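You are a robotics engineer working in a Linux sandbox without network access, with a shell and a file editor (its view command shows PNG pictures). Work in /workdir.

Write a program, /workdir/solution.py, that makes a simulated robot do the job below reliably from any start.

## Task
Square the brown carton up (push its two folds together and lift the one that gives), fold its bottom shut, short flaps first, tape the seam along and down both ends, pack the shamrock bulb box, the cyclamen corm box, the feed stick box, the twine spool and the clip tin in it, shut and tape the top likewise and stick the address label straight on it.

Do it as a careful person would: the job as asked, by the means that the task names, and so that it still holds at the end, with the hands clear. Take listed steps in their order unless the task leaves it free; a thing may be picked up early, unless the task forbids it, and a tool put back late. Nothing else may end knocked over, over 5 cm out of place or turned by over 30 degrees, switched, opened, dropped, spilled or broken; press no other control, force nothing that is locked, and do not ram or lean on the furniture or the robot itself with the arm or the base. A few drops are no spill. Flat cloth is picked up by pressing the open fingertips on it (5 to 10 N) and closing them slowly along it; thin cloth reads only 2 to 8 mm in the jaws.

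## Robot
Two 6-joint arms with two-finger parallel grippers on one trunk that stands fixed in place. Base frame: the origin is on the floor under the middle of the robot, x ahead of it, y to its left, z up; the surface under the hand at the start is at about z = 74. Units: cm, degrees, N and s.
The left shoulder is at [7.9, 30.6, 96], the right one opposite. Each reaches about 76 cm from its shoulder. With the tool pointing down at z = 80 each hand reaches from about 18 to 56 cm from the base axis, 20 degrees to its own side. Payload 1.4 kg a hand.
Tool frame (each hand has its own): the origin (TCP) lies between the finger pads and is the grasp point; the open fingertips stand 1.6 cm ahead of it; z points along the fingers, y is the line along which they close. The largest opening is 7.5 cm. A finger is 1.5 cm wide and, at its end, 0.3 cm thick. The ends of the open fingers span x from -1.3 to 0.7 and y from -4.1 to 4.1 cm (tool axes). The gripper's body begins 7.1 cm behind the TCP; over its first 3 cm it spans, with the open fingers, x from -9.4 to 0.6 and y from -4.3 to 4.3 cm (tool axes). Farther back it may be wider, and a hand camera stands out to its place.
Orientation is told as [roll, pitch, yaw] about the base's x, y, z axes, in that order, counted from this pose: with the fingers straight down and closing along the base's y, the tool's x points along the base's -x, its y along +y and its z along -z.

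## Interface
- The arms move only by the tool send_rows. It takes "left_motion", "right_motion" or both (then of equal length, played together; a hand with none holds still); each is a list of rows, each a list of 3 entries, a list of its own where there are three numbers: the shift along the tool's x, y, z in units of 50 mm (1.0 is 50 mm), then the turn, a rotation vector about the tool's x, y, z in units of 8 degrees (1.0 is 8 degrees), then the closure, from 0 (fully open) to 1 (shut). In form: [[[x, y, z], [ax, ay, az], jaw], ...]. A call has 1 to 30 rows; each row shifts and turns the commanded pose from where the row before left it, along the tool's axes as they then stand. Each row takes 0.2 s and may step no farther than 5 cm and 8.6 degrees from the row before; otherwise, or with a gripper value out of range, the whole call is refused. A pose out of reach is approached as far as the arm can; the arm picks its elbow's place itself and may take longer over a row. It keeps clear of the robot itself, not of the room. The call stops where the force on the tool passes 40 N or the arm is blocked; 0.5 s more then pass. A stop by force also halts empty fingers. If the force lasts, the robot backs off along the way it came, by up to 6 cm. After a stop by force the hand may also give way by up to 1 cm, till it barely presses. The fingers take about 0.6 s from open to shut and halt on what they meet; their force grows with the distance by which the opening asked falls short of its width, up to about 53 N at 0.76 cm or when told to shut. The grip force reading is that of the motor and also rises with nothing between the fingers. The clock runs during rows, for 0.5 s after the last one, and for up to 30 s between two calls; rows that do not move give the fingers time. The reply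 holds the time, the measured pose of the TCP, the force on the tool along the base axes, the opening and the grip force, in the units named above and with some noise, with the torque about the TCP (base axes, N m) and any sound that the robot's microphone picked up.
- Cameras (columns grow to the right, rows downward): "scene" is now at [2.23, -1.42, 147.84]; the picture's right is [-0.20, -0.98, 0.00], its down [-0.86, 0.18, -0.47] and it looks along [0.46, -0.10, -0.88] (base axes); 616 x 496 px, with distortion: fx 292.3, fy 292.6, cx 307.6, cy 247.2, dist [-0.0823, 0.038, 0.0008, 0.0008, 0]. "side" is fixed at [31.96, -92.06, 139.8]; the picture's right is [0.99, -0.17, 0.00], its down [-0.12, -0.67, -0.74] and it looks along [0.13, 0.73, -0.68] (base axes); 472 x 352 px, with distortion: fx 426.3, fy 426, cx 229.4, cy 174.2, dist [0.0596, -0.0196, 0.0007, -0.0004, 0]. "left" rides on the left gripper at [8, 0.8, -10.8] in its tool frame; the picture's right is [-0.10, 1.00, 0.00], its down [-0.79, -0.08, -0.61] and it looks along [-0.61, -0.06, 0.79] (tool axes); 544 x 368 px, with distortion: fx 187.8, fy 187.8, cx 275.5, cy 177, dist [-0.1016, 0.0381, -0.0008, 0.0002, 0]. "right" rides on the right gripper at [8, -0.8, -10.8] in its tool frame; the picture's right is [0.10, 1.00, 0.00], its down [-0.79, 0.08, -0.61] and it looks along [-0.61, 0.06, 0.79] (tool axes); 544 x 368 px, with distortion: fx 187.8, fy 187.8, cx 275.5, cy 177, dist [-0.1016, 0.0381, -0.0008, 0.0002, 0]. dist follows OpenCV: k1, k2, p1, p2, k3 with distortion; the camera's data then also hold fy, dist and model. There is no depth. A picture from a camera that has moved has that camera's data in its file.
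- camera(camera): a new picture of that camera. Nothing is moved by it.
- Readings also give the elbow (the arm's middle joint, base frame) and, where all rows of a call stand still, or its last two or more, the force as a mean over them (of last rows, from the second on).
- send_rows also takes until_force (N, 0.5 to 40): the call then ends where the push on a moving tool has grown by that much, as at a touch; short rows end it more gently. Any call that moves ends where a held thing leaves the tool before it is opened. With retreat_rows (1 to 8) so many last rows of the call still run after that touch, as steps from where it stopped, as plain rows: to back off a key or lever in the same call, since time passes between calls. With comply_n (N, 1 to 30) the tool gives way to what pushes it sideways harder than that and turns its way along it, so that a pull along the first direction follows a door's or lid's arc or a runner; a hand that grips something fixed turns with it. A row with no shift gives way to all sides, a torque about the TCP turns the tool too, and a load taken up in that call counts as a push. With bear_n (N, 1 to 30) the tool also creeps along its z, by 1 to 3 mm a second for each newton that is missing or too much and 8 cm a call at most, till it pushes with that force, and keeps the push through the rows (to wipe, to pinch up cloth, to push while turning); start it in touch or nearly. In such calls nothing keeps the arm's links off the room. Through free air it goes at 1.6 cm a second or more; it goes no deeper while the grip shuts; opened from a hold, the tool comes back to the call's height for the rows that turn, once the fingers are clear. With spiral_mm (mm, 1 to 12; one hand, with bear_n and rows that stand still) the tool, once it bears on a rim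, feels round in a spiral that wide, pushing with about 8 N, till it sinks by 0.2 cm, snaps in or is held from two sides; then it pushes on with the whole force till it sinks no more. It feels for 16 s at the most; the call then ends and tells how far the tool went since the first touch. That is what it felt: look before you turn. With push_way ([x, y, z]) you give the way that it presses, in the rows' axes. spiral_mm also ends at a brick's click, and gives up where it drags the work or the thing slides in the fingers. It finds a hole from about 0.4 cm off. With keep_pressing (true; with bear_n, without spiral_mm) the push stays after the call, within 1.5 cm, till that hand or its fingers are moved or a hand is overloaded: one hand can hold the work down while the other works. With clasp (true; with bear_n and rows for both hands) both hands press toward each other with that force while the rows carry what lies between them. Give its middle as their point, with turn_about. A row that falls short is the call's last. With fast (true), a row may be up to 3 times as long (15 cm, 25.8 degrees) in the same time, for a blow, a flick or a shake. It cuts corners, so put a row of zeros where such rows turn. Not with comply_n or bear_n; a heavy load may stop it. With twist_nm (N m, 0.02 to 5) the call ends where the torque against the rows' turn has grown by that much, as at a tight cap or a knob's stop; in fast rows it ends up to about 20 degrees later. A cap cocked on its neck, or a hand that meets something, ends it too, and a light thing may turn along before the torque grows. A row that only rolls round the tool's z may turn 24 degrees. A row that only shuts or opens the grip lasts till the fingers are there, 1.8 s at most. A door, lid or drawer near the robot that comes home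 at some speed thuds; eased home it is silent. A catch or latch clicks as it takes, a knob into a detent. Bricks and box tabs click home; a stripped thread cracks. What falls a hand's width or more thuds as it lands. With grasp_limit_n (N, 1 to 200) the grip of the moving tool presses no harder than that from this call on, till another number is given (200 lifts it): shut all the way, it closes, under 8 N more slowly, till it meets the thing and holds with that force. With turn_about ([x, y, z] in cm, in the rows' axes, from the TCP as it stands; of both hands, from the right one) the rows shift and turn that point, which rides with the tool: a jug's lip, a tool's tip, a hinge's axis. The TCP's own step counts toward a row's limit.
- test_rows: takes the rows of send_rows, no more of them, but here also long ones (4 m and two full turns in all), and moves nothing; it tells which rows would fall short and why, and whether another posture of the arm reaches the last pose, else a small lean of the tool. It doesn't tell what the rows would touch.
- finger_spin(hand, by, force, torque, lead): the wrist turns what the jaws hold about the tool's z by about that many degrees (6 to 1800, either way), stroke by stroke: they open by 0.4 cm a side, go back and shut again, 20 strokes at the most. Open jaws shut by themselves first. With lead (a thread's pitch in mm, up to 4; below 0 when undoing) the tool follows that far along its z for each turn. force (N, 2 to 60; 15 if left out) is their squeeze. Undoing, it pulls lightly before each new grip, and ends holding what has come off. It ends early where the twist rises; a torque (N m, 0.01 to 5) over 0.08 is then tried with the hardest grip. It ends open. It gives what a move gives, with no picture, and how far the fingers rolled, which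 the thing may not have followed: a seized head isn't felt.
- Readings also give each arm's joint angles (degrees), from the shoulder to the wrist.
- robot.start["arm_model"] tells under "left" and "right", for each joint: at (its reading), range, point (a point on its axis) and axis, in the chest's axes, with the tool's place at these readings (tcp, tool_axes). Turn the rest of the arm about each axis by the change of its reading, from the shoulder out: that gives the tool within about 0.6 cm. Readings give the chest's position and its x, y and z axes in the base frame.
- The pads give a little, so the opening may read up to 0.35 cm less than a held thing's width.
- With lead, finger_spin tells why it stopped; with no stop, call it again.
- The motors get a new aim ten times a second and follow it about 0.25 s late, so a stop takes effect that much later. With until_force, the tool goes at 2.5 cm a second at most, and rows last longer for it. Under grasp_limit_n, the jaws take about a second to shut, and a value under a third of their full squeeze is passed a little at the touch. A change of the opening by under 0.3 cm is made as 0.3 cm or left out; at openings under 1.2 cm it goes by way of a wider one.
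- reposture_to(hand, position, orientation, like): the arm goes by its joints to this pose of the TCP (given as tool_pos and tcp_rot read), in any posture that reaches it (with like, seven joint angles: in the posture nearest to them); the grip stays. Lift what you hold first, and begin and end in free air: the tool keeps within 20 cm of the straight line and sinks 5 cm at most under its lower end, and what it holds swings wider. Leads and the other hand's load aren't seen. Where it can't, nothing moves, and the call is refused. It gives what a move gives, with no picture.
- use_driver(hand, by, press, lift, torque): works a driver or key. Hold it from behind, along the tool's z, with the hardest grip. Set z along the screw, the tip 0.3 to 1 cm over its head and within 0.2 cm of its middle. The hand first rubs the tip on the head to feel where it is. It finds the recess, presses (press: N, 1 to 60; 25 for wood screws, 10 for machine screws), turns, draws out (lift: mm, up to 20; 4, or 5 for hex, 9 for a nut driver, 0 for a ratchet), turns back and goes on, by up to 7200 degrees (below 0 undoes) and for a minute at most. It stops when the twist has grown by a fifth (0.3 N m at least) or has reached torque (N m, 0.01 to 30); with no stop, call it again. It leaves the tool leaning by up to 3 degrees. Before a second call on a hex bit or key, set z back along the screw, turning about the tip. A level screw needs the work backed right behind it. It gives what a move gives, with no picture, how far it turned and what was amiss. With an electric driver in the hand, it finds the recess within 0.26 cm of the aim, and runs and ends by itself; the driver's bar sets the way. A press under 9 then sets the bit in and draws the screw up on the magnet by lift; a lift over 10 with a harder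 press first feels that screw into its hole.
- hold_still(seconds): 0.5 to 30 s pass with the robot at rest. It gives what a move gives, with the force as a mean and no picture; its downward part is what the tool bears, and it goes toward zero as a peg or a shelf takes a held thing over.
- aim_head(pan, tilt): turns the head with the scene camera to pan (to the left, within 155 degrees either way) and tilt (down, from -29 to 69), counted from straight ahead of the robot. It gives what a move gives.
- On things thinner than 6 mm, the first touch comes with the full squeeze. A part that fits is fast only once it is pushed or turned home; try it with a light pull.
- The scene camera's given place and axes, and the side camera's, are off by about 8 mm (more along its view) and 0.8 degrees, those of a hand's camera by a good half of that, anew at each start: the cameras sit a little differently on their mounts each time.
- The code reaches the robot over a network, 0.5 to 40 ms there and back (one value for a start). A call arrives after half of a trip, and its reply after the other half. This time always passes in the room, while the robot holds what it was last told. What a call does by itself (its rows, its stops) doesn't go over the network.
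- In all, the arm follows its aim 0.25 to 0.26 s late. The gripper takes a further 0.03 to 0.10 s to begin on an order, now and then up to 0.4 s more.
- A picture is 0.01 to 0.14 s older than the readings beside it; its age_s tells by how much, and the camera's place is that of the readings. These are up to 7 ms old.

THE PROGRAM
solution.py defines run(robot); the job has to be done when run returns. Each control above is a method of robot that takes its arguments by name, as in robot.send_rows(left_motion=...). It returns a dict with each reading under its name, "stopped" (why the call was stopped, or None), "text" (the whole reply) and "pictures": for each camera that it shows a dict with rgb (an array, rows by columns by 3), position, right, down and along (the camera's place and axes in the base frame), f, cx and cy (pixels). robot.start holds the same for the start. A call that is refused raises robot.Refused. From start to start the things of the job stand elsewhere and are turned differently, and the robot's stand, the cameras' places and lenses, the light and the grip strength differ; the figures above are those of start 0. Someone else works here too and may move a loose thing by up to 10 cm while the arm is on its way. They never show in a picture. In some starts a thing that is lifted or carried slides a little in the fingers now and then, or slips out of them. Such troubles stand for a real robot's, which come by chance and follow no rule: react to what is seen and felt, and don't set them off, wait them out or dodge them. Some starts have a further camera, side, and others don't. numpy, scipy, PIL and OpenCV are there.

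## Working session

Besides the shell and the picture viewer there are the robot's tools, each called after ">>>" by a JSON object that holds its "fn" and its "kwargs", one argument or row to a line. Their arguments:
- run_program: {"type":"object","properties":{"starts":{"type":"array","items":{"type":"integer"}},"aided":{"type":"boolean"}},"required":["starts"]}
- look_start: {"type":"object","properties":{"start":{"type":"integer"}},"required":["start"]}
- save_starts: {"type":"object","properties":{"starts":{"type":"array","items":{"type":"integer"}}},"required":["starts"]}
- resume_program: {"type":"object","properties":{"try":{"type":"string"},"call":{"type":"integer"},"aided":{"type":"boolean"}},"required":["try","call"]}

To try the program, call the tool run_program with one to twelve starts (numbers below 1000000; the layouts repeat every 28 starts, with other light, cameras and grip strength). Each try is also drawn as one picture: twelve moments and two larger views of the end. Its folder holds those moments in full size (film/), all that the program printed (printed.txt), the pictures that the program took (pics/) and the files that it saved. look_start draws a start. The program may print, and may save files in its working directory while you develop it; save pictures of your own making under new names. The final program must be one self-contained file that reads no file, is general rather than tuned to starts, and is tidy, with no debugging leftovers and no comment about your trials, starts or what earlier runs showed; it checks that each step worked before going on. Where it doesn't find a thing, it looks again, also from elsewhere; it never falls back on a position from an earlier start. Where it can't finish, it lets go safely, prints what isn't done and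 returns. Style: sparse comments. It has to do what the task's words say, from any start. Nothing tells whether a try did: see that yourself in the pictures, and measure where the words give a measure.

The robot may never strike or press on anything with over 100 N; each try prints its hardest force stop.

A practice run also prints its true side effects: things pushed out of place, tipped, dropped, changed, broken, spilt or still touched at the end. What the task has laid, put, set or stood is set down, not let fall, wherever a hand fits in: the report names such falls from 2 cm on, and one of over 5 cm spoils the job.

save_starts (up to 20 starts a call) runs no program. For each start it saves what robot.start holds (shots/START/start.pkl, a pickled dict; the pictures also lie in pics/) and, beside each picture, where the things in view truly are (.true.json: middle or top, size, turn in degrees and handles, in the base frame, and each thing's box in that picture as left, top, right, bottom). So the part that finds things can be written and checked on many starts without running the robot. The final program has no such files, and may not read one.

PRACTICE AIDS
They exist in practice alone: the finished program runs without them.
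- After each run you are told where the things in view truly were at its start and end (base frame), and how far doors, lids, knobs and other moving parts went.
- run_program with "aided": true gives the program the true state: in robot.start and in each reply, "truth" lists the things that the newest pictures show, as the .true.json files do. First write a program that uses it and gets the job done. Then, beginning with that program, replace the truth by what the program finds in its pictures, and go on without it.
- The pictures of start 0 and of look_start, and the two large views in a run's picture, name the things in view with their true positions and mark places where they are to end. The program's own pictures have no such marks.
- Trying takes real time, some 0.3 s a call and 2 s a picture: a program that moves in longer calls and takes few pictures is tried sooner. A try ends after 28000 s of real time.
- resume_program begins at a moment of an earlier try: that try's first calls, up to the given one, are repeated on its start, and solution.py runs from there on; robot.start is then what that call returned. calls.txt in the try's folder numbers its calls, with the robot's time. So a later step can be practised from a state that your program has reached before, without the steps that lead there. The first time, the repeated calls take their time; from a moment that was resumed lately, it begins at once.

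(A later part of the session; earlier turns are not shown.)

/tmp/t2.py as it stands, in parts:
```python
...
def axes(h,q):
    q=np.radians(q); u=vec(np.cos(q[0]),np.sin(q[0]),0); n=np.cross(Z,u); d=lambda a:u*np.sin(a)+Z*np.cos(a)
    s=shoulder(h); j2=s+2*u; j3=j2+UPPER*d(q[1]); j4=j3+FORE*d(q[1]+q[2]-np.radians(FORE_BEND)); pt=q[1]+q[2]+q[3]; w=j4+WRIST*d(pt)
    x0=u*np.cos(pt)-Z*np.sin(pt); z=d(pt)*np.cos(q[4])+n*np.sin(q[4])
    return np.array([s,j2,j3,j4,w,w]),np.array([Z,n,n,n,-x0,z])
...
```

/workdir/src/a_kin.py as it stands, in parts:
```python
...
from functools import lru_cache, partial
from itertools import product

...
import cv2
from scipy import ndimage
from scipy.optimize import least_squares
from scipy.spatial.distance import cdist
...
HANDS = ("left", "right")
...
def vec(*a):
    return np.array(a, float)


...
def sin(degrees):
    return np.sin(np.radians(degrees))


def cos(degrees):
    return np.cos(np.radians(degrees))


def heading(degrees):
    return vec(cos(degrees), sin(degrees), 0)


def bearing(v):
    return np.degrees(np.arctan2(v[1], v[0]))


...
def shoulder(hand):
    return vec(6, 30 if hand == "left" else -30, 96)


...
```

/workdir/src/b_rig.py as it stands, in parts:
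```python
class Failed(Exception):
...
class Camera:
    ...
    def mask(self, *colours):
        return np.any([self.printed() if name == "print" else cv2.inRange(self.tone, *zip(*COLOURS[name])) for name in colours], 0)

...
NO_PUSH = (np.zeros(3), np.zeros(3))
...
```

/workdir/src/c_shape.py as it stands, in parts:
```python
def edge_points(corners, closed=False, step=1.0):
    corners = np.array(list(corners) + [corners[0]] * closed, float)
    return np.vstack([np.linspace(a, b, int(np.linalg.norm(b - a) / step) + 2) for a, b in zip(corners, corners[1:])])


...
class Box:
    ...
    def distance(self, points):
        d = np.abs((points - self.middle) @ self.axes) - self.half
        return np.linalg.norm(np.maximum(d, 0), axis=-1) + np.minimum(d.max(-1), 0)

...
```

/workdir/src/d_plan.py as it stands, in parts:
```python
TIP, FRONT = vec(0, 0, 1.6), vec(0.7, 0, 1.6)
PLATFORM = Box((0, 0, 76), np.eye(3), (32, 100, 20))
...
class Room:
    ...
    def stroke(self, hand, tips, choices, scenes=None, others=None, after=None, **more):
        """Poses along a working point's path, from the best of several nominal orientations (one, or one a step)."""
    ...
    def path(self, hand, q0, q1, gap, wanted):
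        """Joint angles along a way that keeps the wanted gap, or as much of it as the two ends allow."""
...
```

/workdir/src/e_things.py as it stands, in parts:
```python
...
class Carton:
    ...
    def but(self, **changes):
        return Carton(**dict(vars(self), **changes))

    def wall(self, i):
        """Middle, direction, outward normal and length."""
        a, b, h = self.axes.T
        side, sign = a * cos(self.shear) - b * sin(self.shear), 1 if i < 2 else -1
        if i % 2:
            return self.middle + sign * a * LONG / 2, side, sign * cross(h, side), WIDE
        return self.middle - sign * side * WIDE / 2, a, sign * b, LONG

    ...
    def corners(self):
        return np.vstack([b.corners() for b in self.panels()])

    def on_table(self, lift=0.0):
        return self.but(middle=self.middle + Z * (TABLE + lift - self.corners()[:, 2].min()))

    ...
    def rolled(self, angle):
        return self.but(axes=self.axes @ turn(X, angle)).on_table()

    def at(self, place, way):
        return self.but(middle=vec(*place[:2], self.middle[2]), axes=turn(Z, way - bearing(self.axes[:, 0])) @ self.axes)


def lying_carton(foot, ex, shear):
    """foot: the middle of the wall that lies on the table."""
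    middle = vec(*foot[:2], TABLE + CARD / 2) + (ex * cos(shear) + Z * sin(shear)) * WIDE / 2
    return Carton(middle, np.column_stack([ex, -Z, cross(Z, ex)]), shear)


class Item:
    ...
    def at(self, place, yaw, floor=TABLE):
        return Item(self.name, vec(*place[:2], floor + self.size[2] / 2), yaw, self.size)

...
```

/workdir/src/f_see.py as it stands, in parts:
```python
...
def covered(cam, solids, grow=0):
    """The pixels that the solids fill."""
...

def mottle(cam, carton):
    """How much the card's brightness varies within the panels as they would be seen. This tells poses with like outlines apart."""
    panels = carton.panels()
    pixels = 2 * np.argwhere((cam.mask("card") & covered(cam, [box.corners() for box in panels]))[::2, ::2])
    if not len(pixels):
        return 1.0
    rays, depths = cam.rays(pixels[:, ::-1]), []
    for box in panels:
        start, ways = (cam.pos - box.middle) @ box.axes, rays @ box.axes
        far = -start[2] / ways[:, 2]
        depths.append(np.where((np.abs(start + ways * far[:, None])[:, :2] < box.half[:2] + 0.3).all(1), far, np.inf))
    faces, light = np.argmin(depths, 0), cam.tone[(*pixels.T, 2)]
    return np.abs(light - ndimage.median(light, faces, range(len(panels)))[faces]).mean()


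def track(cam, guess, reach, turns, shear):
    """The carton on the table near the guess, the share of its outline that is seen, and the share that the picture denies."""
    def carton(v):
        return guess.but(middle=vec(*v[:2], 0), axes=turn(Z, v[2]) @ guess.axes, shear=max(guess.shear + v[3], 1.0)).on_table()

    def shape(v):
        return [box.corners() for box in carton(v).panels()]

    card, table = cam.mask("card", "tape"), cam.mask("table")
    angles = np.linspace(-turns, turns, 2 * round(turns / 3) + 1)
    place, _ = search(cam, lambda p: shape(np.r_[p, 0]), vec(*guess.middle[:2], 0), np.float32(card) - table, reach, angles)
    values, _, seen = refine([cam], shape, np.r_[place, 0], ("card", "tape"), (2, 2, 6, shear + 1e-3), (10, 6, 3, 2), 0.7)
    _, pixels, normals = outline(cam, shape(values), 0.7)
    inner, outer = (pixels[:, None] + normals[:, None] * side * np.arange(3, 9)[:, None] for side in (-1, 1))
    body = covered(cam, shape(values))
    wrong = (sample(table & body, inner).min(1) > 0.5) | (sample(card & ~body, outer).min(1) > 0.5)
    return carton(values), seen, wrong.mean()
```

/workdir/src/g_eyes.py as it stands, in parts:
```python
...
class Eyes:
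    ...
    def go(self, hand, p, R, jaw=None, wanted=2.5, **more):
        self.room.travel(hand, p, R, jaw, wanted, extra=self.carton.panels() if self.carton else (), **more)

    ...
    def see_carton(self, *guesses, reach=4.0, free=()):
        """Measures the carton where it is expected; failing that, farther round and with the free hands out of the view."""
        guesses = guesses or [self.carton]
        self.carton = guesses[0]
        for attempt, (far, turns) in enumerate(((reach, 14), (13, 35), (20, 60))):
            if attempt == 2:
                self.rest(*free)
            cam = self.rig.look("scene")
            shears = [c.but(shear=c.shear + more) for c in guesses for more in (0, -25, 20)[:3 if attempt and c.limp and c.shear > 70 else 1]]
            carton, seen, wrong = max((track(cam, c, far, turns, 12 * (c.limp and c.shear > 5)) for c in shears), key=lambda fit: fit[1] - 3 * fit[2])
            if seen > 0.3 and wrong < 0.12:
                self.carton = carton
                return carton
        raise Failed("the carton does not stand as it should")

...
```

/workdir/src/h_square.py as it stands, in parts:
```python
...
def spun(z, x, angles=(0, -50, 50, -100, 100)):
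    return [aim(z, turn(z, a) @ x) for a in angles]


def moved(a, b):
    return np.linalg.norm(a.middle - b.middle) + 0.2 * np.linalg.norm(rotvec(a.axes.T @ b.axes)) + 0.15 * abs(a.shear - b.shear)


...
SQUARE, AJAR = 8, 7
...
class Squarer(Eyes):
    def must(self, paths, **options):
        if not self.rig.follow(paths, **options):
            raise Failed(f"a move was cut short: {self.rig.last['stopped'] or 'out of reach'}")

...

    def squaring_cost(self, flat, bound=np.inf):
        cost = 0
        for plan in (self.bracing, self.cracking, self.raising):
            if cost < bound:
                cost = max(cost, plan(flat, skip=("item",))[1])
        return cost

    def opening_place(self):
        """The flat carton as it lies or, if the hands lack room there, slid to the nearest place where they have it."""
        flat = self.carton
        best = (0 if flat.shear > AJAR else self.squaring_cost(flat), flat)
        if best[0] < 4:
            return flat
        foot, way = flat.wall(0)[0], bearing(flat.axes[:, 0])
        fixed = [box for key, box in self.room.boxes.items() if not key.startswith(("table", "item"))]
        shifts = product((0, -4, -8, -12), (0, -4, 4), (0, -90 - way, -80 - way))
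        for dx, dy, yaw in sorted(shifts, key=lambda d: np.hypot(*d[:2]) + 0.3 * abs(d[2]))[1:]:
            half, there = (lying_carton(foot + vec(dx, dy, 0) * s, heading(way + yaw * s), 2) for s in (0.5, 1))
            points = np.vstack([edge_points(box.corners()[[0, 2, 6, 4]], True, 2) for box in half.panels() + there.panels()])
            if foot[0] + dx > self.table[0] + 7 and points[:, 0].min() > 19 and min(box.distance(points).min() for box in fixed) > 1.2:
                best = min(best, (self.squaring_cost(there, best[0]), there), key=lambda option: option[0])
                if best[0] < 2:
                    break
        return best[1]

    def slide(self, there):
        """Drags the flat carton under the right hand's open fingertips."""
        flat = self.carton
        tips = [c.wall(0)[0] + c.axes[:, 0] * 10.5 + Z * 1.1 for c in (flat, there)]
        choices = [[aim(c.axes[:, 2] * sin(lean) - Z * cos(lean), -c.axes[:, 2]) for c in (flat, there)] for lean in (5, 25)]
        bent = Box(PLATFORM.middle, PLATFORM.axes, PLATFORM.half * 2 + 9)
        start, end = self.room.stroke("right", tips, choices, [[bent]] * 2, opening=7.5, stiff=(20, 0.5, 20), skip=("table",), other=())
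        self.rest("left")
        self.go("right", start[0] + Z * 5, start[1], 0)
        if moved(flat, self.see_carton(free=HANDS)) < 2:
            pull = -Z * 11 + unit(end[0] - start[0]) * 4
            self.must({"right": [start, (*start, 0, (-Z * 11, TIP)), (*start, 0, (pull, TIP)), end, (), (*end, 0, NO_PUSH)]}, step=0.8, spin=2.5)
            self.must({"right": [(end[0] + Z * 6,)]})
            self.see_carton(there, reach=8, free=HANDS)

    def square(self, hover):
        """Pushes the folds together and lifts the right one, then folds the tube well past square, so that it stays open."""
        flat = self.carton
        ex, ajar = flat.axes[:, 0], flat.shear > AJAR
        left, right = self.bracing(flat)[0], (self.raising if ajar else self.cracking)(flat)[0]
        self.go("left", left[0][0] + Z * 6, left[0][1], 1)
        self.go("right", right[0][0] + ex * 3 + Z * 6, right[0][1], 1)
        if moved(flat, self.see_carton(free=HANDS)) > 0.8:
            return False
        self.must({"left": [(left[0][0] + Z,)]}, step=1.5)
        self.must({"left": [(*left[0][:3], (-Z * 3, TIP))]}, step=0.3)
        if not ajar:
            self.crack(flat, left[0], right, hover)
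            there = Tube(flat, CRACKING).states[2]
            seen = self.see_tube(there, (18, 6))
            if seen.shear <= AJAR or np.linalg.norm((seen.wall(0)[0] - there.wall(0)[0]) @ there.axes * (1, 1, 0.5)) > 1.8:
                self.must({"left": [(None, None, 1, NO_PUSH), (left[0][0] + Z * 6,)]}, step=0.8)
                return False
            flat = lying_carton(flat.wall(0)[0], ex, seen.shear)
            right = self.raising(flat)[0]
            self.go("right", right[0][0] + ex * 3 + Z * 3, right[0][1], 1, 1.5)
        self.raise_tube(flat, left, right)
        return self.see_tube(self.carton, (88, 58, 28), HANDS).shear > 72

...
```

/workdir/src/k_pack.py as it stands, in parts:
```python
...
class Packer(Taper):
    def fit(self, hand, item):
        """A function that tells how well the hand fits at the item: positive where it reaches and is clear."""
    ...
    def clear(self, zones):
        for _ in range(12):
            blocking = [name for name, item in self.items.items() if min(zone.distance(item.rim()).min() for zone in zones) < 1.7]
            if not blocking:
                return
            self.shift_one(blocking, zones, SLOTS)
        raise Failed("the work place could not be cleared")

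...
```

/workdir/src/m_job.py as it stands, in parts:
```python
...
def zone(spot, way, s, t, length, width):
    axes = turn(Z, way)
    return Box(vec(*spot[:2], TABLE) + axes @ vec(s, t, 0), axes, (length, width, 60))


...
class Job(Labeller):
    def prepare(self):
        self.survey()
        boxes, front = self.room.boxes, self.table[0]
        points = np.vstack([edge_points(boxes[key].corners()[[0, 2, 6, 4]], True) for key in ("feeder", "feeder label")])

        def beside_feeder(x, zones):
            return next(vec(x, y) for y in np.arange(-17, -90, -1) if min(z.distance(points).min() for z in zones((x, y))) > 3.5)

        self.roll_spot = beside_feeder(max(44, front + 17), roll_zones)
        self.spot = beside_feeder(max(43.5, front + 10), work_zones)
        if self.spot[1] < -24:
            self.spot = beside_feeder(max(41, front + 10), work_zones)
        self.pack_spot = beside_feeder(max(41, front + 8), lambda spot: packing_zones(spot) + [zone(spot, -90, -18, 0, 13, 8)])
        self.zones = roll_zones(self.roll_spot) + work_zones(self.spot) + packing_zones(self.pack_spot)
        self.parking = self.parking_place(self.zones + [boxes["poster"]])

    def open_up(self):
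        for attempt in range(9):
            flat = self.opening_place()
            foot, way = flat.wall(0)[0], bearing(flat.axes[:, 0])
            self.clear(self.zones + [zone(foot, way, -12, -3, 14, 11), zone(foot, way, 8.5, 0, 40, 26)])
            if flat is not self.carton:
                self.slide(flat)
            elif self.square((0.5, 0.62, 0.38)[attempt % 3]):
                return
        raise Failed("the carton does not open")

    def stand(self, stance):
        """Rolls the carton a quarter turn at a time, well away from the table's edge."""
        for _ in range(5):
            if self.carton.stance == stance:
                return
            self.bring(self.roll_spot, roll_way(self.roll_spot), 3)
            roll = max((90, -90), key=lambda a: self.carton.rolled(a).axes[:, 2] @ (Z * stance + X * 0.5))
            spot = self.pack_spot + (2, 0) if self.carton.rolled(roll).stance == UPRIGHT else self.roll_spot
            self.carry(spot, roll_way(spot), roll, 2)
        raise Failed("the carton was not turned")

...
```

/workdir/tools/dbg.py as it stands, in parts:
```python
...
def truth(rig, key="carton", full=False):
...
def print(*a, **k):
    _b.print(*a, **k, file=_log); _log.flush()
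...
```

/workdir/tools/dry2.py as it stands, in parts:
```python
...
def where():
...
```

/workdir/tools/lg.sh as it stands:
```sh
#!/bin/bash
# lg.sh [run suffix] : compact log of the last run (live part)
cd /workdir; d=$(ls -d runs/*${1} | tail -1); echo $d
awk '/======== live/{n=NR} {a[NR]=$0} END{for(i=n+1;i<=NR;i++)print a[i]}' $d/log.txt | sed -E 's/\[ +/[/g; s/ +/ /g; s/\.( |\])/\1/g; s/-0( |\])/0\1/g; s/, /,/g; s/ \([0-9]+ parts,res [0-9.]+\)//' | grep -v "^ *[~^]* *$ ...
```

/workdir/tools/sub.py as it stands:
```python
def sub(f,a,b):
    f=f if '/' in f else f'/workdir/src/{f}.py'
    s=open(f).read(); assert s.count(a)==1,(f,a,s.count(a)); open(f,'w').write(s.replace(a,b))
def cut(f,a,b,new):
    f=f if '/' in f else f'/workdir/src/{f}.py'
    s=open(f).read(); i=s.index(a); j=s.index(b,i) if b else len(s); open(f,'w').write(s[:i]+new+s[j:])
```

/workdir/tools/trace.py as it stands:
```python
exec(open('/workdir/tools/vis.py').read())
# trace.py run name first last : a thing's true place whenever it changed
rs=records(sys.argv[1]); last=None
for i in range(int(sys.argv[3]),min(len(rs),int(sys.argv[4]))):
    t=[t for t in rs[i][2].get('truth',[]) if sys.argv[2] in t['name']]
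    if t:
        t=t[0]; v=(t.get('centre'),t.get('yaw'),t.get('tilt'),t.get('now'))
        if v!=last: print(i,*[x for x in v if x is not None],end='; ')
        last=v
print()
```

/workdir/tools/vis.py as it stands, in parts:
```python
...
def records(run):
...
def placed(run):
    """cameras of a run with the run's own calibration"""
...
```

View /workdir/v/a.png

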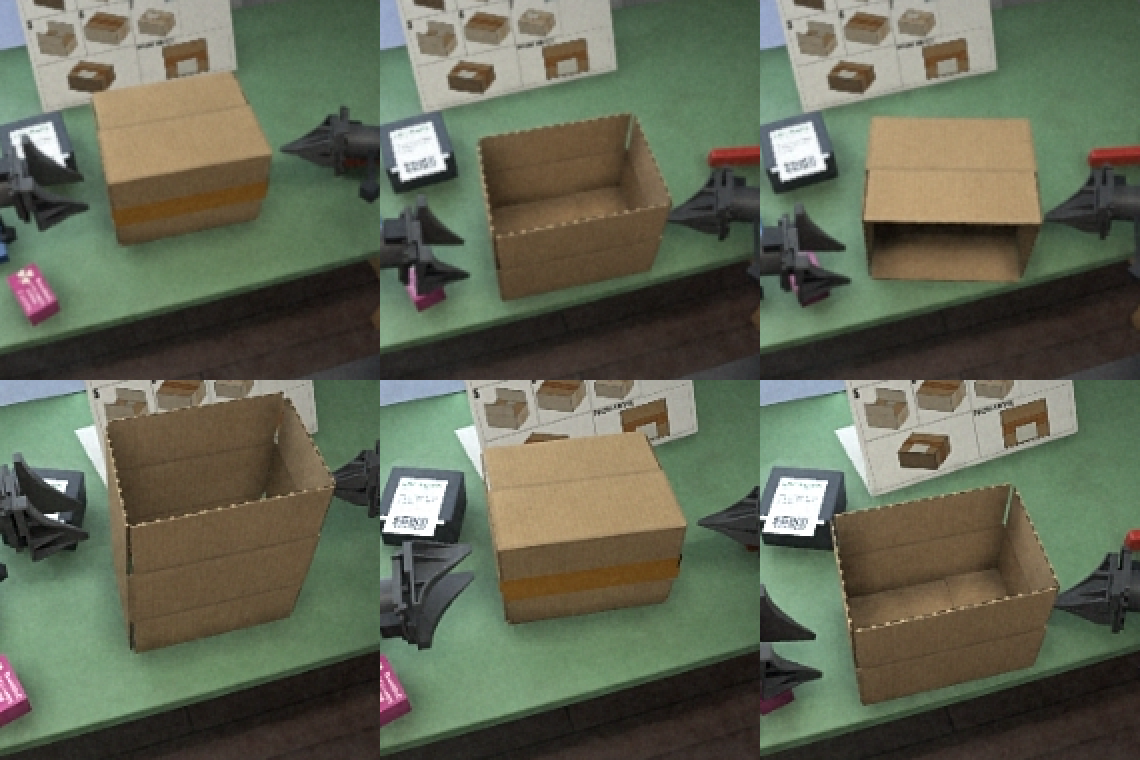

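```bash
cd /workdir; cat > /tmp/e.py <<'E'
exec(open('/workdir/tools/sub.py').read())
sub('a_kin','from scipy import ndimage\n','')
cut('f_see','def mottle','def track','''def mislit(cam, carton):
    """The share of the card that is dark where it would face the open sky, or bright where not. This tells poses with like outlines apart."""
    panels = carton.panels()
    pixels = 2 * np.argwhere((cam.mask("card") & ~cam.mask("tape") & covered(cam, [box.corners() for box in panels]))[::2, ::2])
    rays, depths = cam.rays(np.vstack([pixels[:, ::-1], (0, 0)]))[:-1], []
    for box in panels:
        start, ways = (cam.pos - box.middle) @ box.axes, rays @ box.axes
        far = -start[2] / ways[:, 2]
        depths.append(np.where((np.abs(start + ways * far[:, None])[:, :2] < box.half[:2] + 0.3).all(1), far, np.inf))
    ups = np.array([box.axes[2, 2] for box in panels])[np.argmin(depths, 0)]
    light = cam.tone[(*pixels.T, 2)]
    if DBG: print('   ',[ (k,np.percentile(light[m],(10,50,90)).round(2).tolist()) for k,m in (('up',ups>.7),('side',abs(ups)<.3),('in',ups<-.7)) if m.sum()>50])
    return (((ups > 0.7) & (light < -0.15)) | ((ups < 0.3) & (light > -0.05))).sum() / max(1, len(light))


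''')
E
python3 /tmp/e.py; cat > /tmp/t.py <<'E'
exec(open('/workdir/tools/vis.py').read())
for run in sys.argv[1:]:
    rig,cams=placed(run); cams={c.n:c for c in cams}
    L=[l for l in open(f'/workdir/runs/{run}/log.txt') if 'SEE carry<stand' in l and l.split('fits')[1].count('/')>=2]
    for k,l in enumerate(L[:3]):
        n=int(l.split()[0][1:]); cam=cams[n]; c=cam.truth.get('brown carton')
        m=[float(x) for x in l.split('[')[1].split(']')[0].split()]; way=float(l.split('way')[1].split()[0])
        base=lying_carton(vec(0,0,0),heading(way),90)
        up=max((base.rolled(a) for a in (90,-90)),key=lambda c:c.axes[2,2]); down=up.rolled(180)
        if k==0: hyp=[down,base]
        else:
            fl=np.zeros((2,4)); fl[0]=90; down=down.but(flaps=fl).on_table()
            r=max((90,-90),key=lambda a: down.rolled(a).axes[:,2]@(Z+X*.5)); ly=down.rolled(r); u=ly.rolled(r)
            hyp=[ly,down] if k==1 else [u,ly]
        if k==2 and m[2]>80: m[0]+=3.8
        out=''
        for j,h in enumerate(hyp):
            DBG=j==0 and k>0 and '-q' not in os.environ.get('Q','')
            f,seen,wrong=track(cam,h.at(m,way),4,14,0); out+=f" | {seen:.2f} {wrong:.2f} mis {mislit(cam,f):.2f}"
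        print(run,n,k,out)
E
sed -i '1a import os' /tmp/t.py; python3 /tmp/t.py 103_start3 103_start7 103_start15 103_start2 103_start6 103_start22 103_start8
```

```text
103_start3 147 0  | 0.68 0.01 mis 0.06 | 0.44 0.22 mis 0.65
    [('up', [0.24, 0.29, 0.34]), ('side', [-0.45, -0.33, -0.29])]
103_start3 281 1  | 0.75 0.02 mis 0.02 | 0.54 0.05 mis 0.04
    [('side', [-0.55, -0.38, -0.21]), ('in', [-0.5, -0.25, -0.05])]
103_start3 293 2  | 0.72 0.00 mis 0.04 | 0.78 0.00 mis 0.56
103_start7 118 0  | 0.70 0.00 mis 0.05 | 0.51 0.16 mis 0.65
    [('up', [0.24, 0.29, 0.33]), ('side', [-0.45, -0.33, -0.29])]
103_start7 250 1  | 0.82 0.02 mis 0.02 | 0.62 0.05 mis 0.04
    [('side', [-0.53, -0.38, -0.22]), ('in', [-0.49, -0.23, -0.03])]
103_start7 263 2  | 0.81 0.00 mis 0.04 | 0.85 0.00 mis 0.56
103_start15 118 0  | 0.81 0.02 mis 0.03 | 0.54 0.24 mis 0.70
    [('up', [0.23, 0.27, 0.32]), ('side', [-0.46, -0.34, -0.3])]
103_start15 252 1  | 0.81 0.02 mis 0.02 | 0.61 0.04 mis 0.04
    [('side', [-0.56, -0.36, -0.2]), ('in', [-0.53, -0.23, -0.03])]
103_start15 264 2  | 0.90 0.00 mis 0.06 | 0.86 0.00 mis 0.56
103_start2 123 0  | 0.59 0.03 mis 0.07 | 0.30 0.29 mis 0.64
    [('up', [0.21, 0.26, 0.31]), ('side', [-0.49, -0.35, -0.3])]
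103_start2 255 1  | 0.53 0.03 mis 0.03 | 0.38 0.04 mis 0.05
    [('side', [-0.56, -0.39, -0.24]), ('in', [-0.56, -0.24, -0.03])]
103_start2 267 2  | 0.45 0.00 mis 0.05 | 0.55 0.00 mis 0.56
103_start6 131 0  | 0.66 0.00 mis 0.05 | 0.39 0.26 mis 0.66
    [('up', [0.22, 0.28, 0.31]), ('side', [-0.45, -0.33, -0.28])]
103_start6 264 1  | 0.79 0.02 mis 0.03 | 0.57 0.05 mis 0.04
    [('side', [-0.52, -0.32, -0.12]), ('in', [-0.42, -0.2, -0.02])]
103_start6 276 2  | 0.90 0.00 mis 0.08 | 0.77 0.00 mis 0.53
103_start22 120 0  | 0.67 0.00 mis 0.07 | 0.40 0.24 mis 0.67
    [('up', [0.24, 0.29, 0.34]), ('side', [-0.45, -0.34, -0.29])]
103_start22 253 1  | 0.78 0.03 mis 0.03 | 0.62 0.05 mis 0.04
    [('side', [-0.6, -0.39, -0.16]), ('in', [-0.51, -0.32, -0.16])]
103_start22 266 2  | 0.84 0.00 mis 0.05 | 0.69 0.00 mis 0.58
103_start8 205 0  | 0.73 0.00 mis 0.04 | 0.50 0.18 mis 0.69
    [('up', [0.24, 0.28, 0.33]), ('side', [-0.44, -0.3, -0.27])]
103_start8 337 1  | 0.79 0.01 mis 0.02 | 0.61 0.01 mis 0.04
    [('side', [-0.54, -0.34, -0.19]), ('in', [-0.51, -0.21, -0.01])]
103_start8 350 2  | 0.89 0.00 mis 0.06 | 0.82 0.00 mis 0.55
```

```bash
cd /workdir; cat > /tmp/e.py <<'E'
exec(open('/workdir/tools/sub.py').read())
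cut('f_see','def mislit','def track','''def mislit(cam, carton):
    """The share of the carton that looks wrong: only what faces up is bright, and tape lies along the seam. It tells like outlines apart."""
    panels = carton.panels()
    pixels = 2 * np.argwhere((cam.mask("card", "tape") & covered(cam, [box.corners() for box in panels]))[::2, ::2])
    if not len(pixels):
        return 1.0
    rays, depths = cam.rays(pixels[:, ::-1]), []
    for box in panels:
        start, ways = (cam.pos - box.middle) @ box.axes, rays @ box.axes
        far = -start[2] / ways[:, 2]
        depths.append(np.where((np.abs(start + ways * far[:, None])[:, :2] < box.half[:2] + 0.3).all(1), far, 1e3))
    ups = np.array([box.axes[2, 2] for box in panels])[np.argmin(depths, 0)]
    aside = np.abs((cam.pos + rays * np.min(depths, 0)[:, None] - carton.middle) @ carton.axes[:, 1])
    light, tape = cam.tone[(*pixels.T, 2)], cam.mask("tape")[tuple(pixels.T)]
    return np.where(tape, 2 * (aside > 4.5), ((ups > 0.7) & (light < -0.1)) | ((ups < 0.3) & (light > 0.05))).mean()


''')
sub('g_eyes','''            carton, seen, wrong = max((track(cam, c, far, turns, 12 * (c.limp and c.shear > 5)) for c in shears), key=lambda fit: fit[1] - 3 * fit[2])
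''','''            fits = [track(cam, c, far, turns, 12 * (c.limp and c.shear > 5)) for c in shears]
            carton, seen, wrong = max(fits, key=lambda fit: fit[1] - 3 * fit[2] - mislit(cam, fit[0]))
''')
cut('h_square','    def squaring_cost','    def square(','''    def squaring_cost(self, flat, bound=np.inf):
        cost = 0
        for plan, weight in ((self.bracing, 1.7), (self.cracking, 1), (self.raising, 1)):
            if cost < bound:
                cost = max(cost, weight * plan(flat, skip=("item",))[1])
        return cost

    def opening_place(self, bearable):
        """The flat carton as it lies or, if the hands lack room there, slid to the nearest place where they have it."""
        flat = self.carton
        best = (0 if flat.shear > AJAR else self.squaring_cost(flat), flat)
        if best[0] < bearable:
            return flat
        foot, way = flat.wall(0)[0], bearing(flat.axes[:, 0])
        fixed = [box for key, box in self.room.boxes.items() if not key.startswith(("table", "item"))]
        shifts = product((0, -4, -8, -12, 4), (0, -4, 4), (0, -88 - way, -98 - way))
        for dx, dy, yaw in sorted(shifts, key=lambda d: np.hypot(*d[:2]) + 0.15 * abs(d[2]))[1:]:
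            half, there = (lying_carton(foot + vec(dx, dy, 0) * s, heading(way + yaw * s), 2) for s in (0.5, 1))
            points = np.vstack([edge_points(box.corners()[[0, 2, 6, 4]], True, 2) for box in half.panels() + there.panels()])
            if there.middle[0] > self.table[0] + 8 and points[:, 0].min() > 18 and min(box.distance(points).min() for box in fixed) > 1.2:
                best = min(best, (self.squaring_cost(there, best[0]), there), key=lambda option: option[0])
                if best[0] < 2.5:
                    break
        return best[1]

    def slide(self, there):
        """Drags the flat carton under the fingertips of both hands."""
        flat, paths = self.carton, {}
        bent = Box(PLATFORM.middle, PLATFORM.axes, PLATFORM.half * 2 + 7)
        for hand, s in zip(HANDS, (-2, 21)):
            tips = [c.wall(0)[0] + c.axes[:, 0] * s + c.axes[:, 2] * 3 + Z for c in (flat, there)]
            out = heading(bearing(tips[0] - shoulder(hand)))
            choices = [R for lean in (10, 28) for R in spun(out * sin(lean) - Z * cos(lean), -out, (0, 60, -60))]
            start, end = self.room.stroke(hand, tips, choices, [[bent]] * 2, stiff=(2, 2, 0.3), play=8, skip=("table",), other=())
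            way = tips[1] - tips[0]
            pull = way / max(np.linalg.norm(way), 3) * 3 - Z * 9
            paths[hand] = [start, (*start, 1, (-Z * 9, TIP)), (*start, 1, (pull, TIP)), end, (), (*end, 1, (-Z * 9, TIP)), (*end, 1, NO_PUSH)]
            self.go(hand, start[0] + Z * 4, start[1], 1)
        if moved(flat, self.see_carton(free=HANDS)) < 2:
            self.must(paths, step=0.7, spin=2.5)
            self.must({hand: [(path[-1][0] + Z * 6,)] for hand, path in paths.items()})
            self.see_carton(there, reach=8, free=HANDS)

''')
cut('m_job','    def open_up','    def stand','''    def open_up(self):
        for attempt in range(10):
            flat = self.opening_place(7 + 3 * attempt)
            foot, way = flat.wall(0)[0], bearing(flat.axes[:, 0])
            self.clear(self.zones + [zone(foot, way, -12, -3, 14, 11), zone(foot, way, 8.5, 0, 40, 26)])
            if flat is not self.carton:
                self.slide(flat)
            elif self.square(next(self.hovers)):
                return
        raise Failed("the carton does not open")

''')
sub('m_job','''    def prepare(self):
''','''    hovers = cycle((0.5, 0.5, 0.62, 0.38))

    def prepare(self):
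''')
sub('a_kin','import product','import cycle, product')
E
python3 /tmp/e.py; sed -i 's/mis {mislit/mis {mislit/; /DBG=/d' /tmp/t.py; python3 /tmp/t.py 103_start3 103_start2 103_start8;  W=150 tools/lg.sh 103_start8 | grep -v "^ carton" | grep -n "feed stick\|STEP\|>>" | cut -c1-150 | tail -32
```

```text
103_start3 147 0  | 0.68 0.01 mis 0.02 | 0.44 0.22 mis 0.66
103_start3 281 1  | 0.75 0.02 mis 0.02 | 0.54 0.05 mis 0.22
103_start3 293 2  | 0.72 0.00 mis 0.01 | 0.78 0.00 mis 0.59
103_start2 123 0  | 0.59 0.03 mis 0.02 | 0.30 0.29 mis 0.65
103_start2 255 1  | 0.53 0.03 mis 0.02 | 0.38 0.04 mis 0.24
103_start2 267 2  | 0.45 0.00 mis 0.01 | 0.55 0.00 mis 0.58
103_start8 205 0  | 0.73 0.00 mis 0.01 | 0.50 0.18 mis 0.70
103_start8 337 1  | 0.79 0.01 mis 0.02 | 0.61 0.01 mis 0.21
103_start8 350 2  | 0.89 0.00 mis 0.01 | 0.82 0.00 mis 0.58
263: >> #296 heard: rip,rip,rip
264: >> #297 heard: rip,rip,rip
268: >> #300 heard: rip,rip
270: >> #301 heard: snap
281:=== STEP 5 turning the carton over at call 312 clock 739 cpu 39
330:=== STEP 6 packing at call 362 clock 834 cpu 46
355:#389 SEE feed stick box by right: [33 29.9 75.2] y83 TRUE [33.3,28.5,75.2] y80.0 t0
365:#401 SEE feed stick box by right: [40.3 0.4 75.2] y-2 TRUE [40.5,0.1,75.2] y-2.0 t0
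384: >> #422 the right forearm leant on something,up to 7 N
415:#457 SEE feed stick box by scene: [41.8 1.7 75.2] y4 TRUE [41.1,2.1,76.1] y4.0 t90
419:#463 SEE feed stick box by scene: [37.6 3.9 75.2] y17 TRUE [37.2,3.4,76.1] y5.0 t90
421:#466 SEE feed stick box by right: [37.9 4.2 75.2] y15 TRUE [37.2,3.4,76.1] y5.0 t90
426:#471 SEE feed stick box by right: [40.3 5.2 75.2] y23 TRUE [37.2,3.6,76.1] y15.0 t90
428:#473 SEE feed stick box by right: NOT FOUND TRUE [37.2,3.6,76.1] y15.0 t90
429:#474 SEE feed stick box by scene: NOT FOUND TRUE [37.2,3.6,76.1] y15.0 t90
432:#478 SEE feed stick box by scene: [37.7 4.1 75.2] y4 TRUE [37.2,3.6,76.1] y15.0 t90
435:#482 SEE feed stick box by right: [40.4 3.7 75.2] y14 TRUE [37.2,3.6,76.1] y15.0 t90
437:#484 SEE feed stick box by right: [39.8 5.5 75.2] y15 TRUE [37.2,3.6,76.1] y15.0 t90
442:#489 SEE feed stick box by right: [39.8 6.3 75.2] y15 TRUE [36.9,4.4,76.1] y15.0 t90
447:#494 SEE feed stick box by right: [39.8 5.9 75.2] y14 TRUE [36.7,5.2,76.1] y14.0 t90
452:#499 SEE feed stick box by right: [39.5 6.7 75.2] y14 TRUE [36.7,4.9,76.1] y14.0 t90
457:#504 SEE feed stick box by right: NOT FOUND TRUE [36.4,5.8,76.1] y14.0 t90
458:#505 SEE feed stick box by scene: NOT FOUND TRUE [36.4,5.8,76.1] y14.0 t90
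461:#509 SEE feed stick box by scene: [37.1 5.7 75.2] y14 TRUE [36.4,5.8,76.1] y14.0 t90
464:#513 SEE feed stick box by right: [36.1 7.2 75.2] y14 TRUE [36.4,5.8,76.1] y14.0 t90
469:#518 SEE feed stick box by right: [36.3 7.3 75.2] y25 TRUE [36.2,6.8,76.1] y14.0 t90
474:#523 SEE feed stick box by right: [36.3 7.8 75.2] y37 TRUE [36.2,7.0,76.1] y25.0 t90
476:#525 SEE feed stick box by right: NOT FOUND TRUE [36.2,7.0,76.1] y25.0 t90
477:#526 SEE feed stick box by scene: NOT FOUND TRUE [36.2,7.0,76.1] y25.0 t90
480:#530 SEE feed stick box by scene: [36.6 7.6 75.2] y13 TRUE [36.2,7.0,76.1] y25.0 t90
483:#534 SEE feed stick box by right: NOT FOUND TRUE [36.2,7.0,76.1] y25.0 t90
494:<run_path>.Failed: not packed: feed stick box
```

```bash
cd /workdir; python3 tools/trace.py 103_start8 "feed stick" 395 470; W=150 tools/lg.sh 103_start8 | grep -v "^ carton" | sed -n '366,420p' | cut -c1-125 | grep -v "stow<pack\|release<"
```

```text
395 [34.9, 3.6, 75.2] -1.0 0; 400 [40.3, 0.2, 75.2] -2.0 0; 401 [40.5, 0.1, 75.2] -2.0 0; 402 [41.6, -0.6, 75.2] -2.0 0; 454 [41.1, 2.1, 76.1] 4.0 90; 460 [37.2, 3.4, 76.1] 5.0 90; 468 [37.2, 3.6, 76.1] 15.0 91; 469 [37.2, 3.6, 76.1] 15.0 90; 
#403 962s go<rest | r p[24.3 -51.8 103 ] e[0.3 0.2 0 ] a0 F[1 -1 1] o6.43
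#404 967s go<pick | l p[42.6 31.9 84.1] e[-0.2 0.2 0 ] a0 F[-5 0 0] o7.03
#405 SEE shamrock bulb box by left: [43.1 31.7 76 ] y-12 TRUE [43.4,31.4,76.0] y-11.0 t0
#406 969s pick<relay | l p[43.5 31.7 77.3] e[0.3 0 0.2] a0 F[4 0 -1] o7.03
#407 971s pick<relay | l p[43.3 31.8 76.9] e[0.1 0.1 -0.2] a0 F[0 0 0] o4.7
#408 972s pick<relay | l p[43.1 31.7 81.5] e[-0.1 0 -0.6] a0 F[4 0 -2] o4.7
#409 975s go<relay | l p[35.6 8.6 82.1] e[0 0.1 0 ] a0 F[4 -2 -1] o4.7
#410 978s relay<shift_one | l p[35.7 8.6 77.1] e[0.1 0.1 0.3] a0 F[0 -1 2] o4.7
#412 980s relay<shift_one | l p[35.5 8.9 83.9] e[-0.1 0.4 -0.2] a0 F[0 0 -3] o5.9
#413 986s go<rest | l p[26.2 46.4 101.9] e[0.2 0.4 -0.1] a0 F[2 0 1] o5.9
#415 997s go<pick | r p[34.7 8.9 84.2] e[0.2 0.3 0.1] a0 F[-3 -5 0] o7.03
#416 SEE shamrock bulb box by right: [35.9 8.8 76 ] y0 TRUE [36.0,8.5,76.0] y0.0 t0
#417 999s pick<pack | r p[35.1 9.4 77.5] e[0.3 0.6 0.4] a0 F[0 0 1] o7.03
#418 1002s pick<pack | r p[35.1 9.2 77.2] e[0.3 0.4 0.1] a0 F[0 0 0] o4.7
#419 1003s pick<pack | r p[34.8 8.9 81.3] e[0 0.1 -0.8] a1 F[-1 -4 -2] o4.7
#420 1008s go<stow | r p[41.1 -21.2 99 ] e[0.1 0.5 -0.3] a1 F[4 2 1] o4.7
 >> #422 the right forearm leant on something,up to 7 N
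#425 SEE pack<<module> carton [39.8 -16.9 79.3] way -80.7 shear 90 fits 0.79/0.00
#426 1024s go<rest | r p[24 -51.7 103 ] e[0 0.3 0 ] a0 F[1 0 0] o5.9
#428 1032s go<pick | l p[54.3 26 83.4] e[0.2 0.1 0.3] a1 F[-6 0 -1] o7.49
#429 SEE clip tin by left: [54.2 25.7 75.5] y0 TRUE [54.4,25.6,75.5] y-22.0 t0
#430 1034s pick<relay | l p[54.5 25.6 76.7] e[0.3 0 0.6] a1 F[-2 1 1] o7.49
#431 1036s pick<relay | l p[54.5 25.7 76.4] e[0.3 0 0.3] a0 F[-2 0 0] o5.21
#432 1037s pick<relay | l p[54.3 25.8 80.5] e[0.1 0.1 -0.6] a0 F[4 0 -2] o5.21
#433 1043s go<relay | l p[33.1 8.8 80.9] e[0 0.2 -0.2] a1 F[2 -2 -1] o5.21
#434 1045s relay<shift_one | l p[33.3 8.6 76.6] e[0.2 0 0.8] a0 F[-1 0 3] o5.21
#436 1048s relay<shift_one | l p[33.3 8.8 82.8] e[0.2 0.2 -0.3] a0 F[-1 1 0] o6.41
#438 1055s go<rest | l p[26.3 46.2 101.8] e[0.3 0.2 -0.2] a0 F[2 3 3] o6.41
#440 1067s go<pick | r p[33.2 8.9 83.1] e[0.1 0.4 0 ] a1 F[-1 -2 0] o7.49
#441 SEE clip tin by right: [33.2 9.1 75.5] y0 TRUE [33.6,8.5,75.5] y179.0 t0
#442 1069s pick<pack | r p[33.2 9.4 76.4] e[0 0.3 0.3] a0 F[0 1 1] o7.49
#443 1071s pick<pack | r p[33.3 9.4 76.2] e[0 0.3 0.1] a0 F[1 1 0] o5.18
#444 1072s pick<pack | r p[33.3 9.2 80.4] e[0.1 0.1 -0.7] a1 F[-3 -5 -1] o5.18
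#445 1078s go<stow | r p[38.9 -15.7 98.2] e[-0.1 0.6 -0.1] a1 F[4 4 1] o5.18
#450 SEE pack<<module> carton [39.1 -16.8 79.3] way -79.9 shear 90 fits 0.79/0.00
#451 1096s go<rest | r p[24.2 -51.6 103.1] e[0.2 0.4 0.1] a1 F[1 -3 3] o6.38
#453 1104s go<drag | l p[40.4 1.2 82 ] e[0.4 0.1 0.5] a0 F[2 0 0] o0.0
#454 1110s drag<shift_one | l p[36.3 4.5 81.4] e[0 0.3 -0.2] a0 F[0 1 -1] o0.0
#456 1117s go<rest | l p[26.4 46 101.7] e[0.4 0 -0.3] a0 F[2 2 2] o0.0
#457 SEE feed stick box by scene: [41.8 1.7 75.2] y4 TRUE [41.1,2.1,76.1] y4.0 t90
#459 1126s go<drag | l p[42 2.1 82.3] e[0.2 0.2 0.4] a0 F[-2 2 2] o0.0
#460 1132s drag<shift_one | l p[37.2 3.8 81.6] e[0 0.1 -0.3] a1 F[0 0 -2] o0.0
#462 1140s go<rest | l p[26.3 46.2 101.7] e[0.3 0.2 -0.3] a0 F[2 1 2] o0.0
#463 SEE feed stick box by scene: [37.6 3.9 75.2] y17 TRUE [37.2,3.4,76.1] y5.0 t90
#465 1150s go<pick | r p[36.9 3.8 83.3] e[0.3 0.1 0.2] a1 F[3 1 1] o6.38
```

```bash
cd /workdir; W=150 tools/lg.sh 103_start8 | grep -v "^ carton" | sed -n '352,366p' | cut -c1-135; python3 - <<'E'
exec(open('/workdir/tools/vis.py').read())
rs=records('103_start8')
for i in range(398,404): print(i,rs[i][0],{k:(len(v) if type(v) is list else v) for k,v in rs[i][1].items()},rs[i][2].get('left_opening'),rs[i][2].get('right_opening'))
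E
grep -i "side effect\|pushed\|knock\|leant" -r runs/103_start*/printed.txt | head; ls runs/103_start8
```

```text
#386 907s stow<pack | r p[40.9 -21.4 99 ] e[0.2 0.2 -0.4] a1 F[-1 0 -3] o5.95
#387 SEE pack<<module> carton [39.8 -16.8 79.3] way -80.7 shear 90 fits 0.82/0.00
#388 913s go<pick | r p[33.4 27 83.1] e[0.5 0 0 ] a1 F[-4 -8 1] o6.36
#389 SEE feed stick box by right: [33 29.9 75.2] y83 TRUE [33.3,28.5,75.2] y80.0 t0
#390 915s pick<relay | r p[33.3 28.7 76.4] e[0.5 0.3 0.3] a1 F[-1 -3 2] o6.36
#391 918s pick<relay | r p[33.2 28.7 76.4] e[0.4 0.4 0.3] a1 F[0 -1 1] o4.13
#392 919s pick<relay | r p[33 28.3 79.4] e[0.2 -0.1 -1.7] a2 F[0 0 -2] o4.13
#393 924s go<relay | r p[34 3.7 80.3] e[-0.1 0.1 -0.8] a1 F[1 1 0] o4.13
#394 926s relay<shift_one | r p[34.3 3.9 75.8] e[0.2 0.3 0 ] a0 F[-2 -1 1] o4.13
#395 927s release<relay | r p[34.3 3.6 75.8] e[0.2 0 0 ] a1 F[-3 -3 4] o5.3
#396 928s relay<shift_one | r p[34.2 3.6 82.5] e[0.1 0.1 -0.6] a1 F[1 3 -1] o5.33
#398 939s go<rest | r p[24.1 -51.7 103 ] e[0.1 0.3 0 ] a1 F[2 0 2] o5.33
#400 950s go<pick | r p[34.8 3.7 83.3] e[0.2 0.2 0.2] a0 F[-4 -4 0] o6.43
#401 SEE feed stick box by right: [40.3 0.4 75.2] y-2 TRUE [40.5,0.1,75.2] y-2.0 t0
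#403 962s go<rest | r p[24.3 -51.8 103 ] e[0.3 0.2 0 ] a0 F[1 -1 1] o6.43
398 send_rows {'right_motion': 22} 5.23 5.33
399 send_rows {'right_motion': 23} 5.23 6.43
400 send_rows {'right_motion': 22} 5.23 6.43
401 camera {'camera': 'right'} None None
402 send_rows {'right_motion': 22} 5.23 6.43
403 send_rows {'right_motion': 22} 5.23 6.43
calls.txt
film
film.png
log.txt
pics
printed.txt
rec.pkl
solution.py
state0.pkl
state179.pkl
state235.pkl
state248.pkl
state312.pkl
state362.pkl
state47.pkl
```

```bash
cd /workdir; cat /tmp/f.py; cat /tmp/d0.txt /tmp/d1.txt | grep -v "^  " | sort -n | cut -c1-170; python3 /tmp/f.py 'hit' | cut -c1-260
```

```text
import re,sys
L=(open('/tmp/d0.txt').read()+open('/tmp/d1.txt').read()).split('\n')
pat=sys.argv[1]
for l in L:
    if re.match(r'\d+:',l): n=l.split(':')[0]; head=re.findall(r'\[[^]]*\]',l)[:3]
    elif l.startswith('     '):
        f=[x.strip() for x in l.split(';') if re.search(pat,x.strip())]
        if f: print(n,'; '.join(f).replace('_c/carry','c').replace('carry/clasp_plan','cp'))
0: r[ 47. -25.] s[ 43.5 -17. ] p[ 41. -17.] tw>34,11 fe>39,4 cy>56,11 [r-59 l26] | d R d d d R R d sh>34,14 fe>36,4 cy>36,6 d 54s 
1: r[ 44. -17.] s[ 43.5 -17. ] p[ 41. -17.] cy>42,16 slide[-5. -0.]17 [r-60 l-0] | d R d d d R R d sh>32,4 fe>32,4 cl>29,4 drag-tw[-1.  8.] tw>29,4 d 61s 
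2: r[ 52. -24.] s[ 45. -17.] p[ 43. -17.] cy>39,6 tw>39,18 [r-67 l58] | d R d d d R R d cy>42,6 fe>42,6 sh>42,6 cl>39,4 d 42s 
3: r[ 52. -19.] s[ 45. -17.] p[ 43. -17.] cy>42,8 [r-58 l2] | d R d d d R R d tw>39,4 fe>42,6 sh>42,8 cl>39,4 d 70s FAIL 10 no free way for the left arm label/take_label/
4: r[ 47. -17.] s[ 43.5 -17. ] p[ 41. -17.] cl>34,21 slide[-8.  0.]0 [r-60 l25] | d R d d d R R d fe>36,4 sh>36,4 cy>36,6 tw>34,4 d 51s 
6: r[ 44. -24.] s[ 43.5 -24. ] p[ 41. -23.] cy>29,16 slide[-1. -0.]-9 [r-50 l10] | d R d d d R R d sh>32,-2 cl>29,-4 d 38s 
7: r[ 52. -18.] s[ 45. -17.] p[ 43. -17.] cy>52,14 [r-60 l65] | d R d d d R R d sh>39,18 fe>42,4 tw>39,4 cy>42,6 cl>39,4 d 41s 
8: r[ 47. -17.] s[ 43.5 -17. ] p[ 41. -17.] fe>36,8 slide[-6. -1.]-13 [r-50 l10] | d R d d d R R d cy>36,4 sh>36,4 cl>34,4 d 40s 
9: r[ 44. -17.] s[ 43.5 -17. ] p[ 41. -21.] sh>29,14 slide[-3.  4.]-17 [r-60 l0] | d R d d d R R d cy>32,1 tw>29,-2 cl>29,-2 d 45s 
10: r[ 44. -23.] s[ 43.5 -24. ] p[ 41. -27.] nodrag-cy fe>44,14 nodrag-cy fe>44,14 nodrag-cy fe>44,14 nodrag-cy fe>44,14 nodrag-cy fe>44,14 nodrag-cy fe>44,14 nodrag-cy f
11: r[ 47. -17.] s[ 43.5 -17. ] p[ 41. -23.] sh>34,8 [r-49 l61] | d R d d d R R d fe>36,-2 cl>34,-4 drag-cy[-5.  0.] d 42s 
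12: r[ 52. -18.] s[ 45. -17.] p[ 43. -17.] sh>42,26 2s FAIL 1 no place was found to set the cyclamen corm box open_up/clear/shift_one/relay/relay
13: r[ 47. -27.] s[ 41. -17.] p[ 41. -25.] tw>34,1 sh>36,11 slide[-8.  0.]0 [r-70 l55] | d R d d d R R d cl>34,-4 fe>36,-4 drag-cy[-12.  -0.] cy>36,-4 d 48s 
15: r[ 47. -17.] s[ 43.5 -17. ] p[ 41. -17.] sh>34,18 slide[-9.  3.]22 [r-60 l-0] | d R d d d R R d fe>36,4 cy>36,4 tw>34,4 d 54s 
16: r[ 44. -18.] s[ 43.5 -19. ] p[ 41. -26.] cy>29,4 [r-60 l65] | d R d d d R R d sh>32,-4 cl>29,-6 d 39s 
17: r[ 44. -22.] s[ 43.5 -23. ] p[ 41. -22.] slide[-2. -1.]-15 [r-50 l10] | d R d d d R R d cl>29,-2 tw>29,-2 drag-cy[-5. -0.] cy>29,-2 d 41s 
18: r[ 52. -17.] s[ 45. -17.] p[ 43. -17.] sh>39,6 slide[-2. -0.]-14 [r-60 l65] | d R d d d R R d sh>42,6 tw>39,4 cy>42,6 fe>42,4 cl>39,4 d 44s 
19: r[ 47. -17.] s[ 43.5 -17. ] p[ 41. -17.] tw>34,4 [r-79 l46] | d R d d d R R d sh>36,4 cy>36,4 fe>36,4 cl>34,4 d 40s 
20: r[ 44. -28.] s[ 41. -28.] p[ 41. -28.] sh>29,-2 cy>42,-6 slide[-3. -1.]-23 [r-60 l24] | d R d d d R R d sh>32,-6 drag-cl[-4.  3.] cl>29,-9 d 51s 
21: r[ 47. -17.] s[ 43.5 -17. ] p[ 41. -17.] sh>34,18 slide[-8.  0.]0 [r-81 l44] | d R d d d R R d fe>36,4 cy>36,4 cl>34,4 d 43s 
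22: r[ 44. -23.] s[ 43.5 -24. ] p[ 41. -31.] drag-cy[-4. -3.] cy>44,8 [r-60 l51] | d R d d d R R d fe>34,-9 sh>29,-6 cl>29,-14 d 45s 
23: r[ 44. -17.] s[ 43.5 -17. ] p[ 41. -17.] cy>29,18 slide[-1. -0.]-9 [r-50 l10] | d R d d d R R d sh>32,4 tw>29,4 cl>29,4 d 47s 
24: r[ 44. -21.] s[ 43.5 -20. ] p[ 41. -28.] cy>29,28 [r-62 l23] | d R d d d R R d cl>26,-9 fe>24,-4 d 45s 
25: r[ 47. -18.] s[ 43.5 -17. ] p[ 41. -17.] cl>34,4 slide[-1.  4.]-10 [r-50 l60] | d R d d d R R d fe>34,14 tw>34,4 drag-sh[-5.  0.] sh>36,4 drag-cy[-15.   5.] cy>36,4 d
26: r[ 44. -17.] s[ 43.5 -17. ] p[ 41. -21.] fe>39,16 [r-60 l50] | d R d d d R R d tw>29,-2 cy>29,1 cl>29,-2 d 44s 
27: r[ 52. -17.] s[ 45. -17.] p[ 43. -17.] [r-59 l67] | d R d d d R R d fe>39,18 sh>42,6 tw>39,4 cl>39,4 drag-cy[-5.  0.] cy>42,8 d 47s 
0 5:c hitl feeder l 0.3; 5:c hitl shamrock 0.7; 5:c hitl twine sp 1.8; 6:pack/rest hitl twine sp 0.8
2 5:c hitl feeder l 0.3; 5:c hitl cyclamen 0.7
7 5:c hitl feeder 0.3; 5:c hitl feeder l 0.3; 5:c hitl feed sti 0.8; 5:c hitl cyclamen 0.6
9 5:c hitl feed sti 0.8; 5:c hitl feeder 0.4; 5:c hitl feeder l 0.3
11 2:c hitl feeder l 0.7; 5:c hitl feeder 0.8; 5:c hitl feeder l 1.1; 5:c hitl cyclamen 2.2
13 5:c hitl feeder 0.3; 5:c hitl feeder l 0.3; 5:c hitl clip tin 1.1
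16 5:c hitl feeder 0.3; 5:c hitl feeder l 0.9
18 5:c hitl feeder 0.3; 5:c hitl feeder l 0.3; 5:c hitl shamrock 1.3; 5:c hitl cyclamen 0.8; 6:relay/pick hitl shamrock 0.9
20 1:open_up/square hitl cyclamen 0.8; 1:square/_ot hitl cyclamen 0.8; 1:square/raise_tube hitl cyclamen 0.8; 2:c hitl feeder l 0.9; 5:c hitl feeder 0.3; 5:c hitl feeder l 0.6; 5:c hitl twine sp 0.7; 5:c hitr gun hand 0.2
22 5:c hitl cyclamen 1.3; 5:c hitl feeder 0.3; 5:c hitl feeder l 0.9
24 5:c hitl feeder 1.5; 5:c hitl feeder l 0.9
26 5:c hitl feeder 0.3; 5:c hitl feeder l 0.3; 5:c hitl shamrock 0.5
1 2:c hitl feeder l 0.4; 5:c hitl cyclamen 0.5
3 2:c hitl feeder l 0.4; 5:c hitl feeder l 0.3; 5:c hitl cyclamen 1.9; 6:pack/rest hitl cyclamen 1.0
6 5:c hitl feeder 0.3; 5:c hitl feeder l 0.6; 5:c hitl feed sti 1.0; 5:c hitl twine sp 0.7
8 5:c hitl feeder l 0.4; 5:c hitl feed sti 1.1; 5:c hitl cyclamen 1.8; 6:pack/rest hitl cyclamen 0.5
15 5:c hitl feeder 0.3; 5:c hitl feeder l 0.3
17 5:c hitl feeder 0.3; 5:c hitl feeder l 0.4; 5:c hitl cyclamen 1.3; 5:c hitl shamrock 1.4
19 2:c hitl feeder l 0.2
21 5:c hitl feeder l 0.3; 5:c hitl feed sti 1.3; 5:c hitl twine sp 0.2
23 2:c hitl feeder l 0.5; 5:c hitl feed sti 1.2
25 5:c hitl feeder 0.3; 5:c hitl feeder l 0.3; 5:c hitl shamrock 1.8
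27 1:open_up/square hitl shamrock 0.3; 1:square/_ot hitl shamrock 0.3; 1:square/raise_tube hitl shamrock 0.3; 5:c hitl shamrock 0.3; 5:c hitl feeder l 0.3
```

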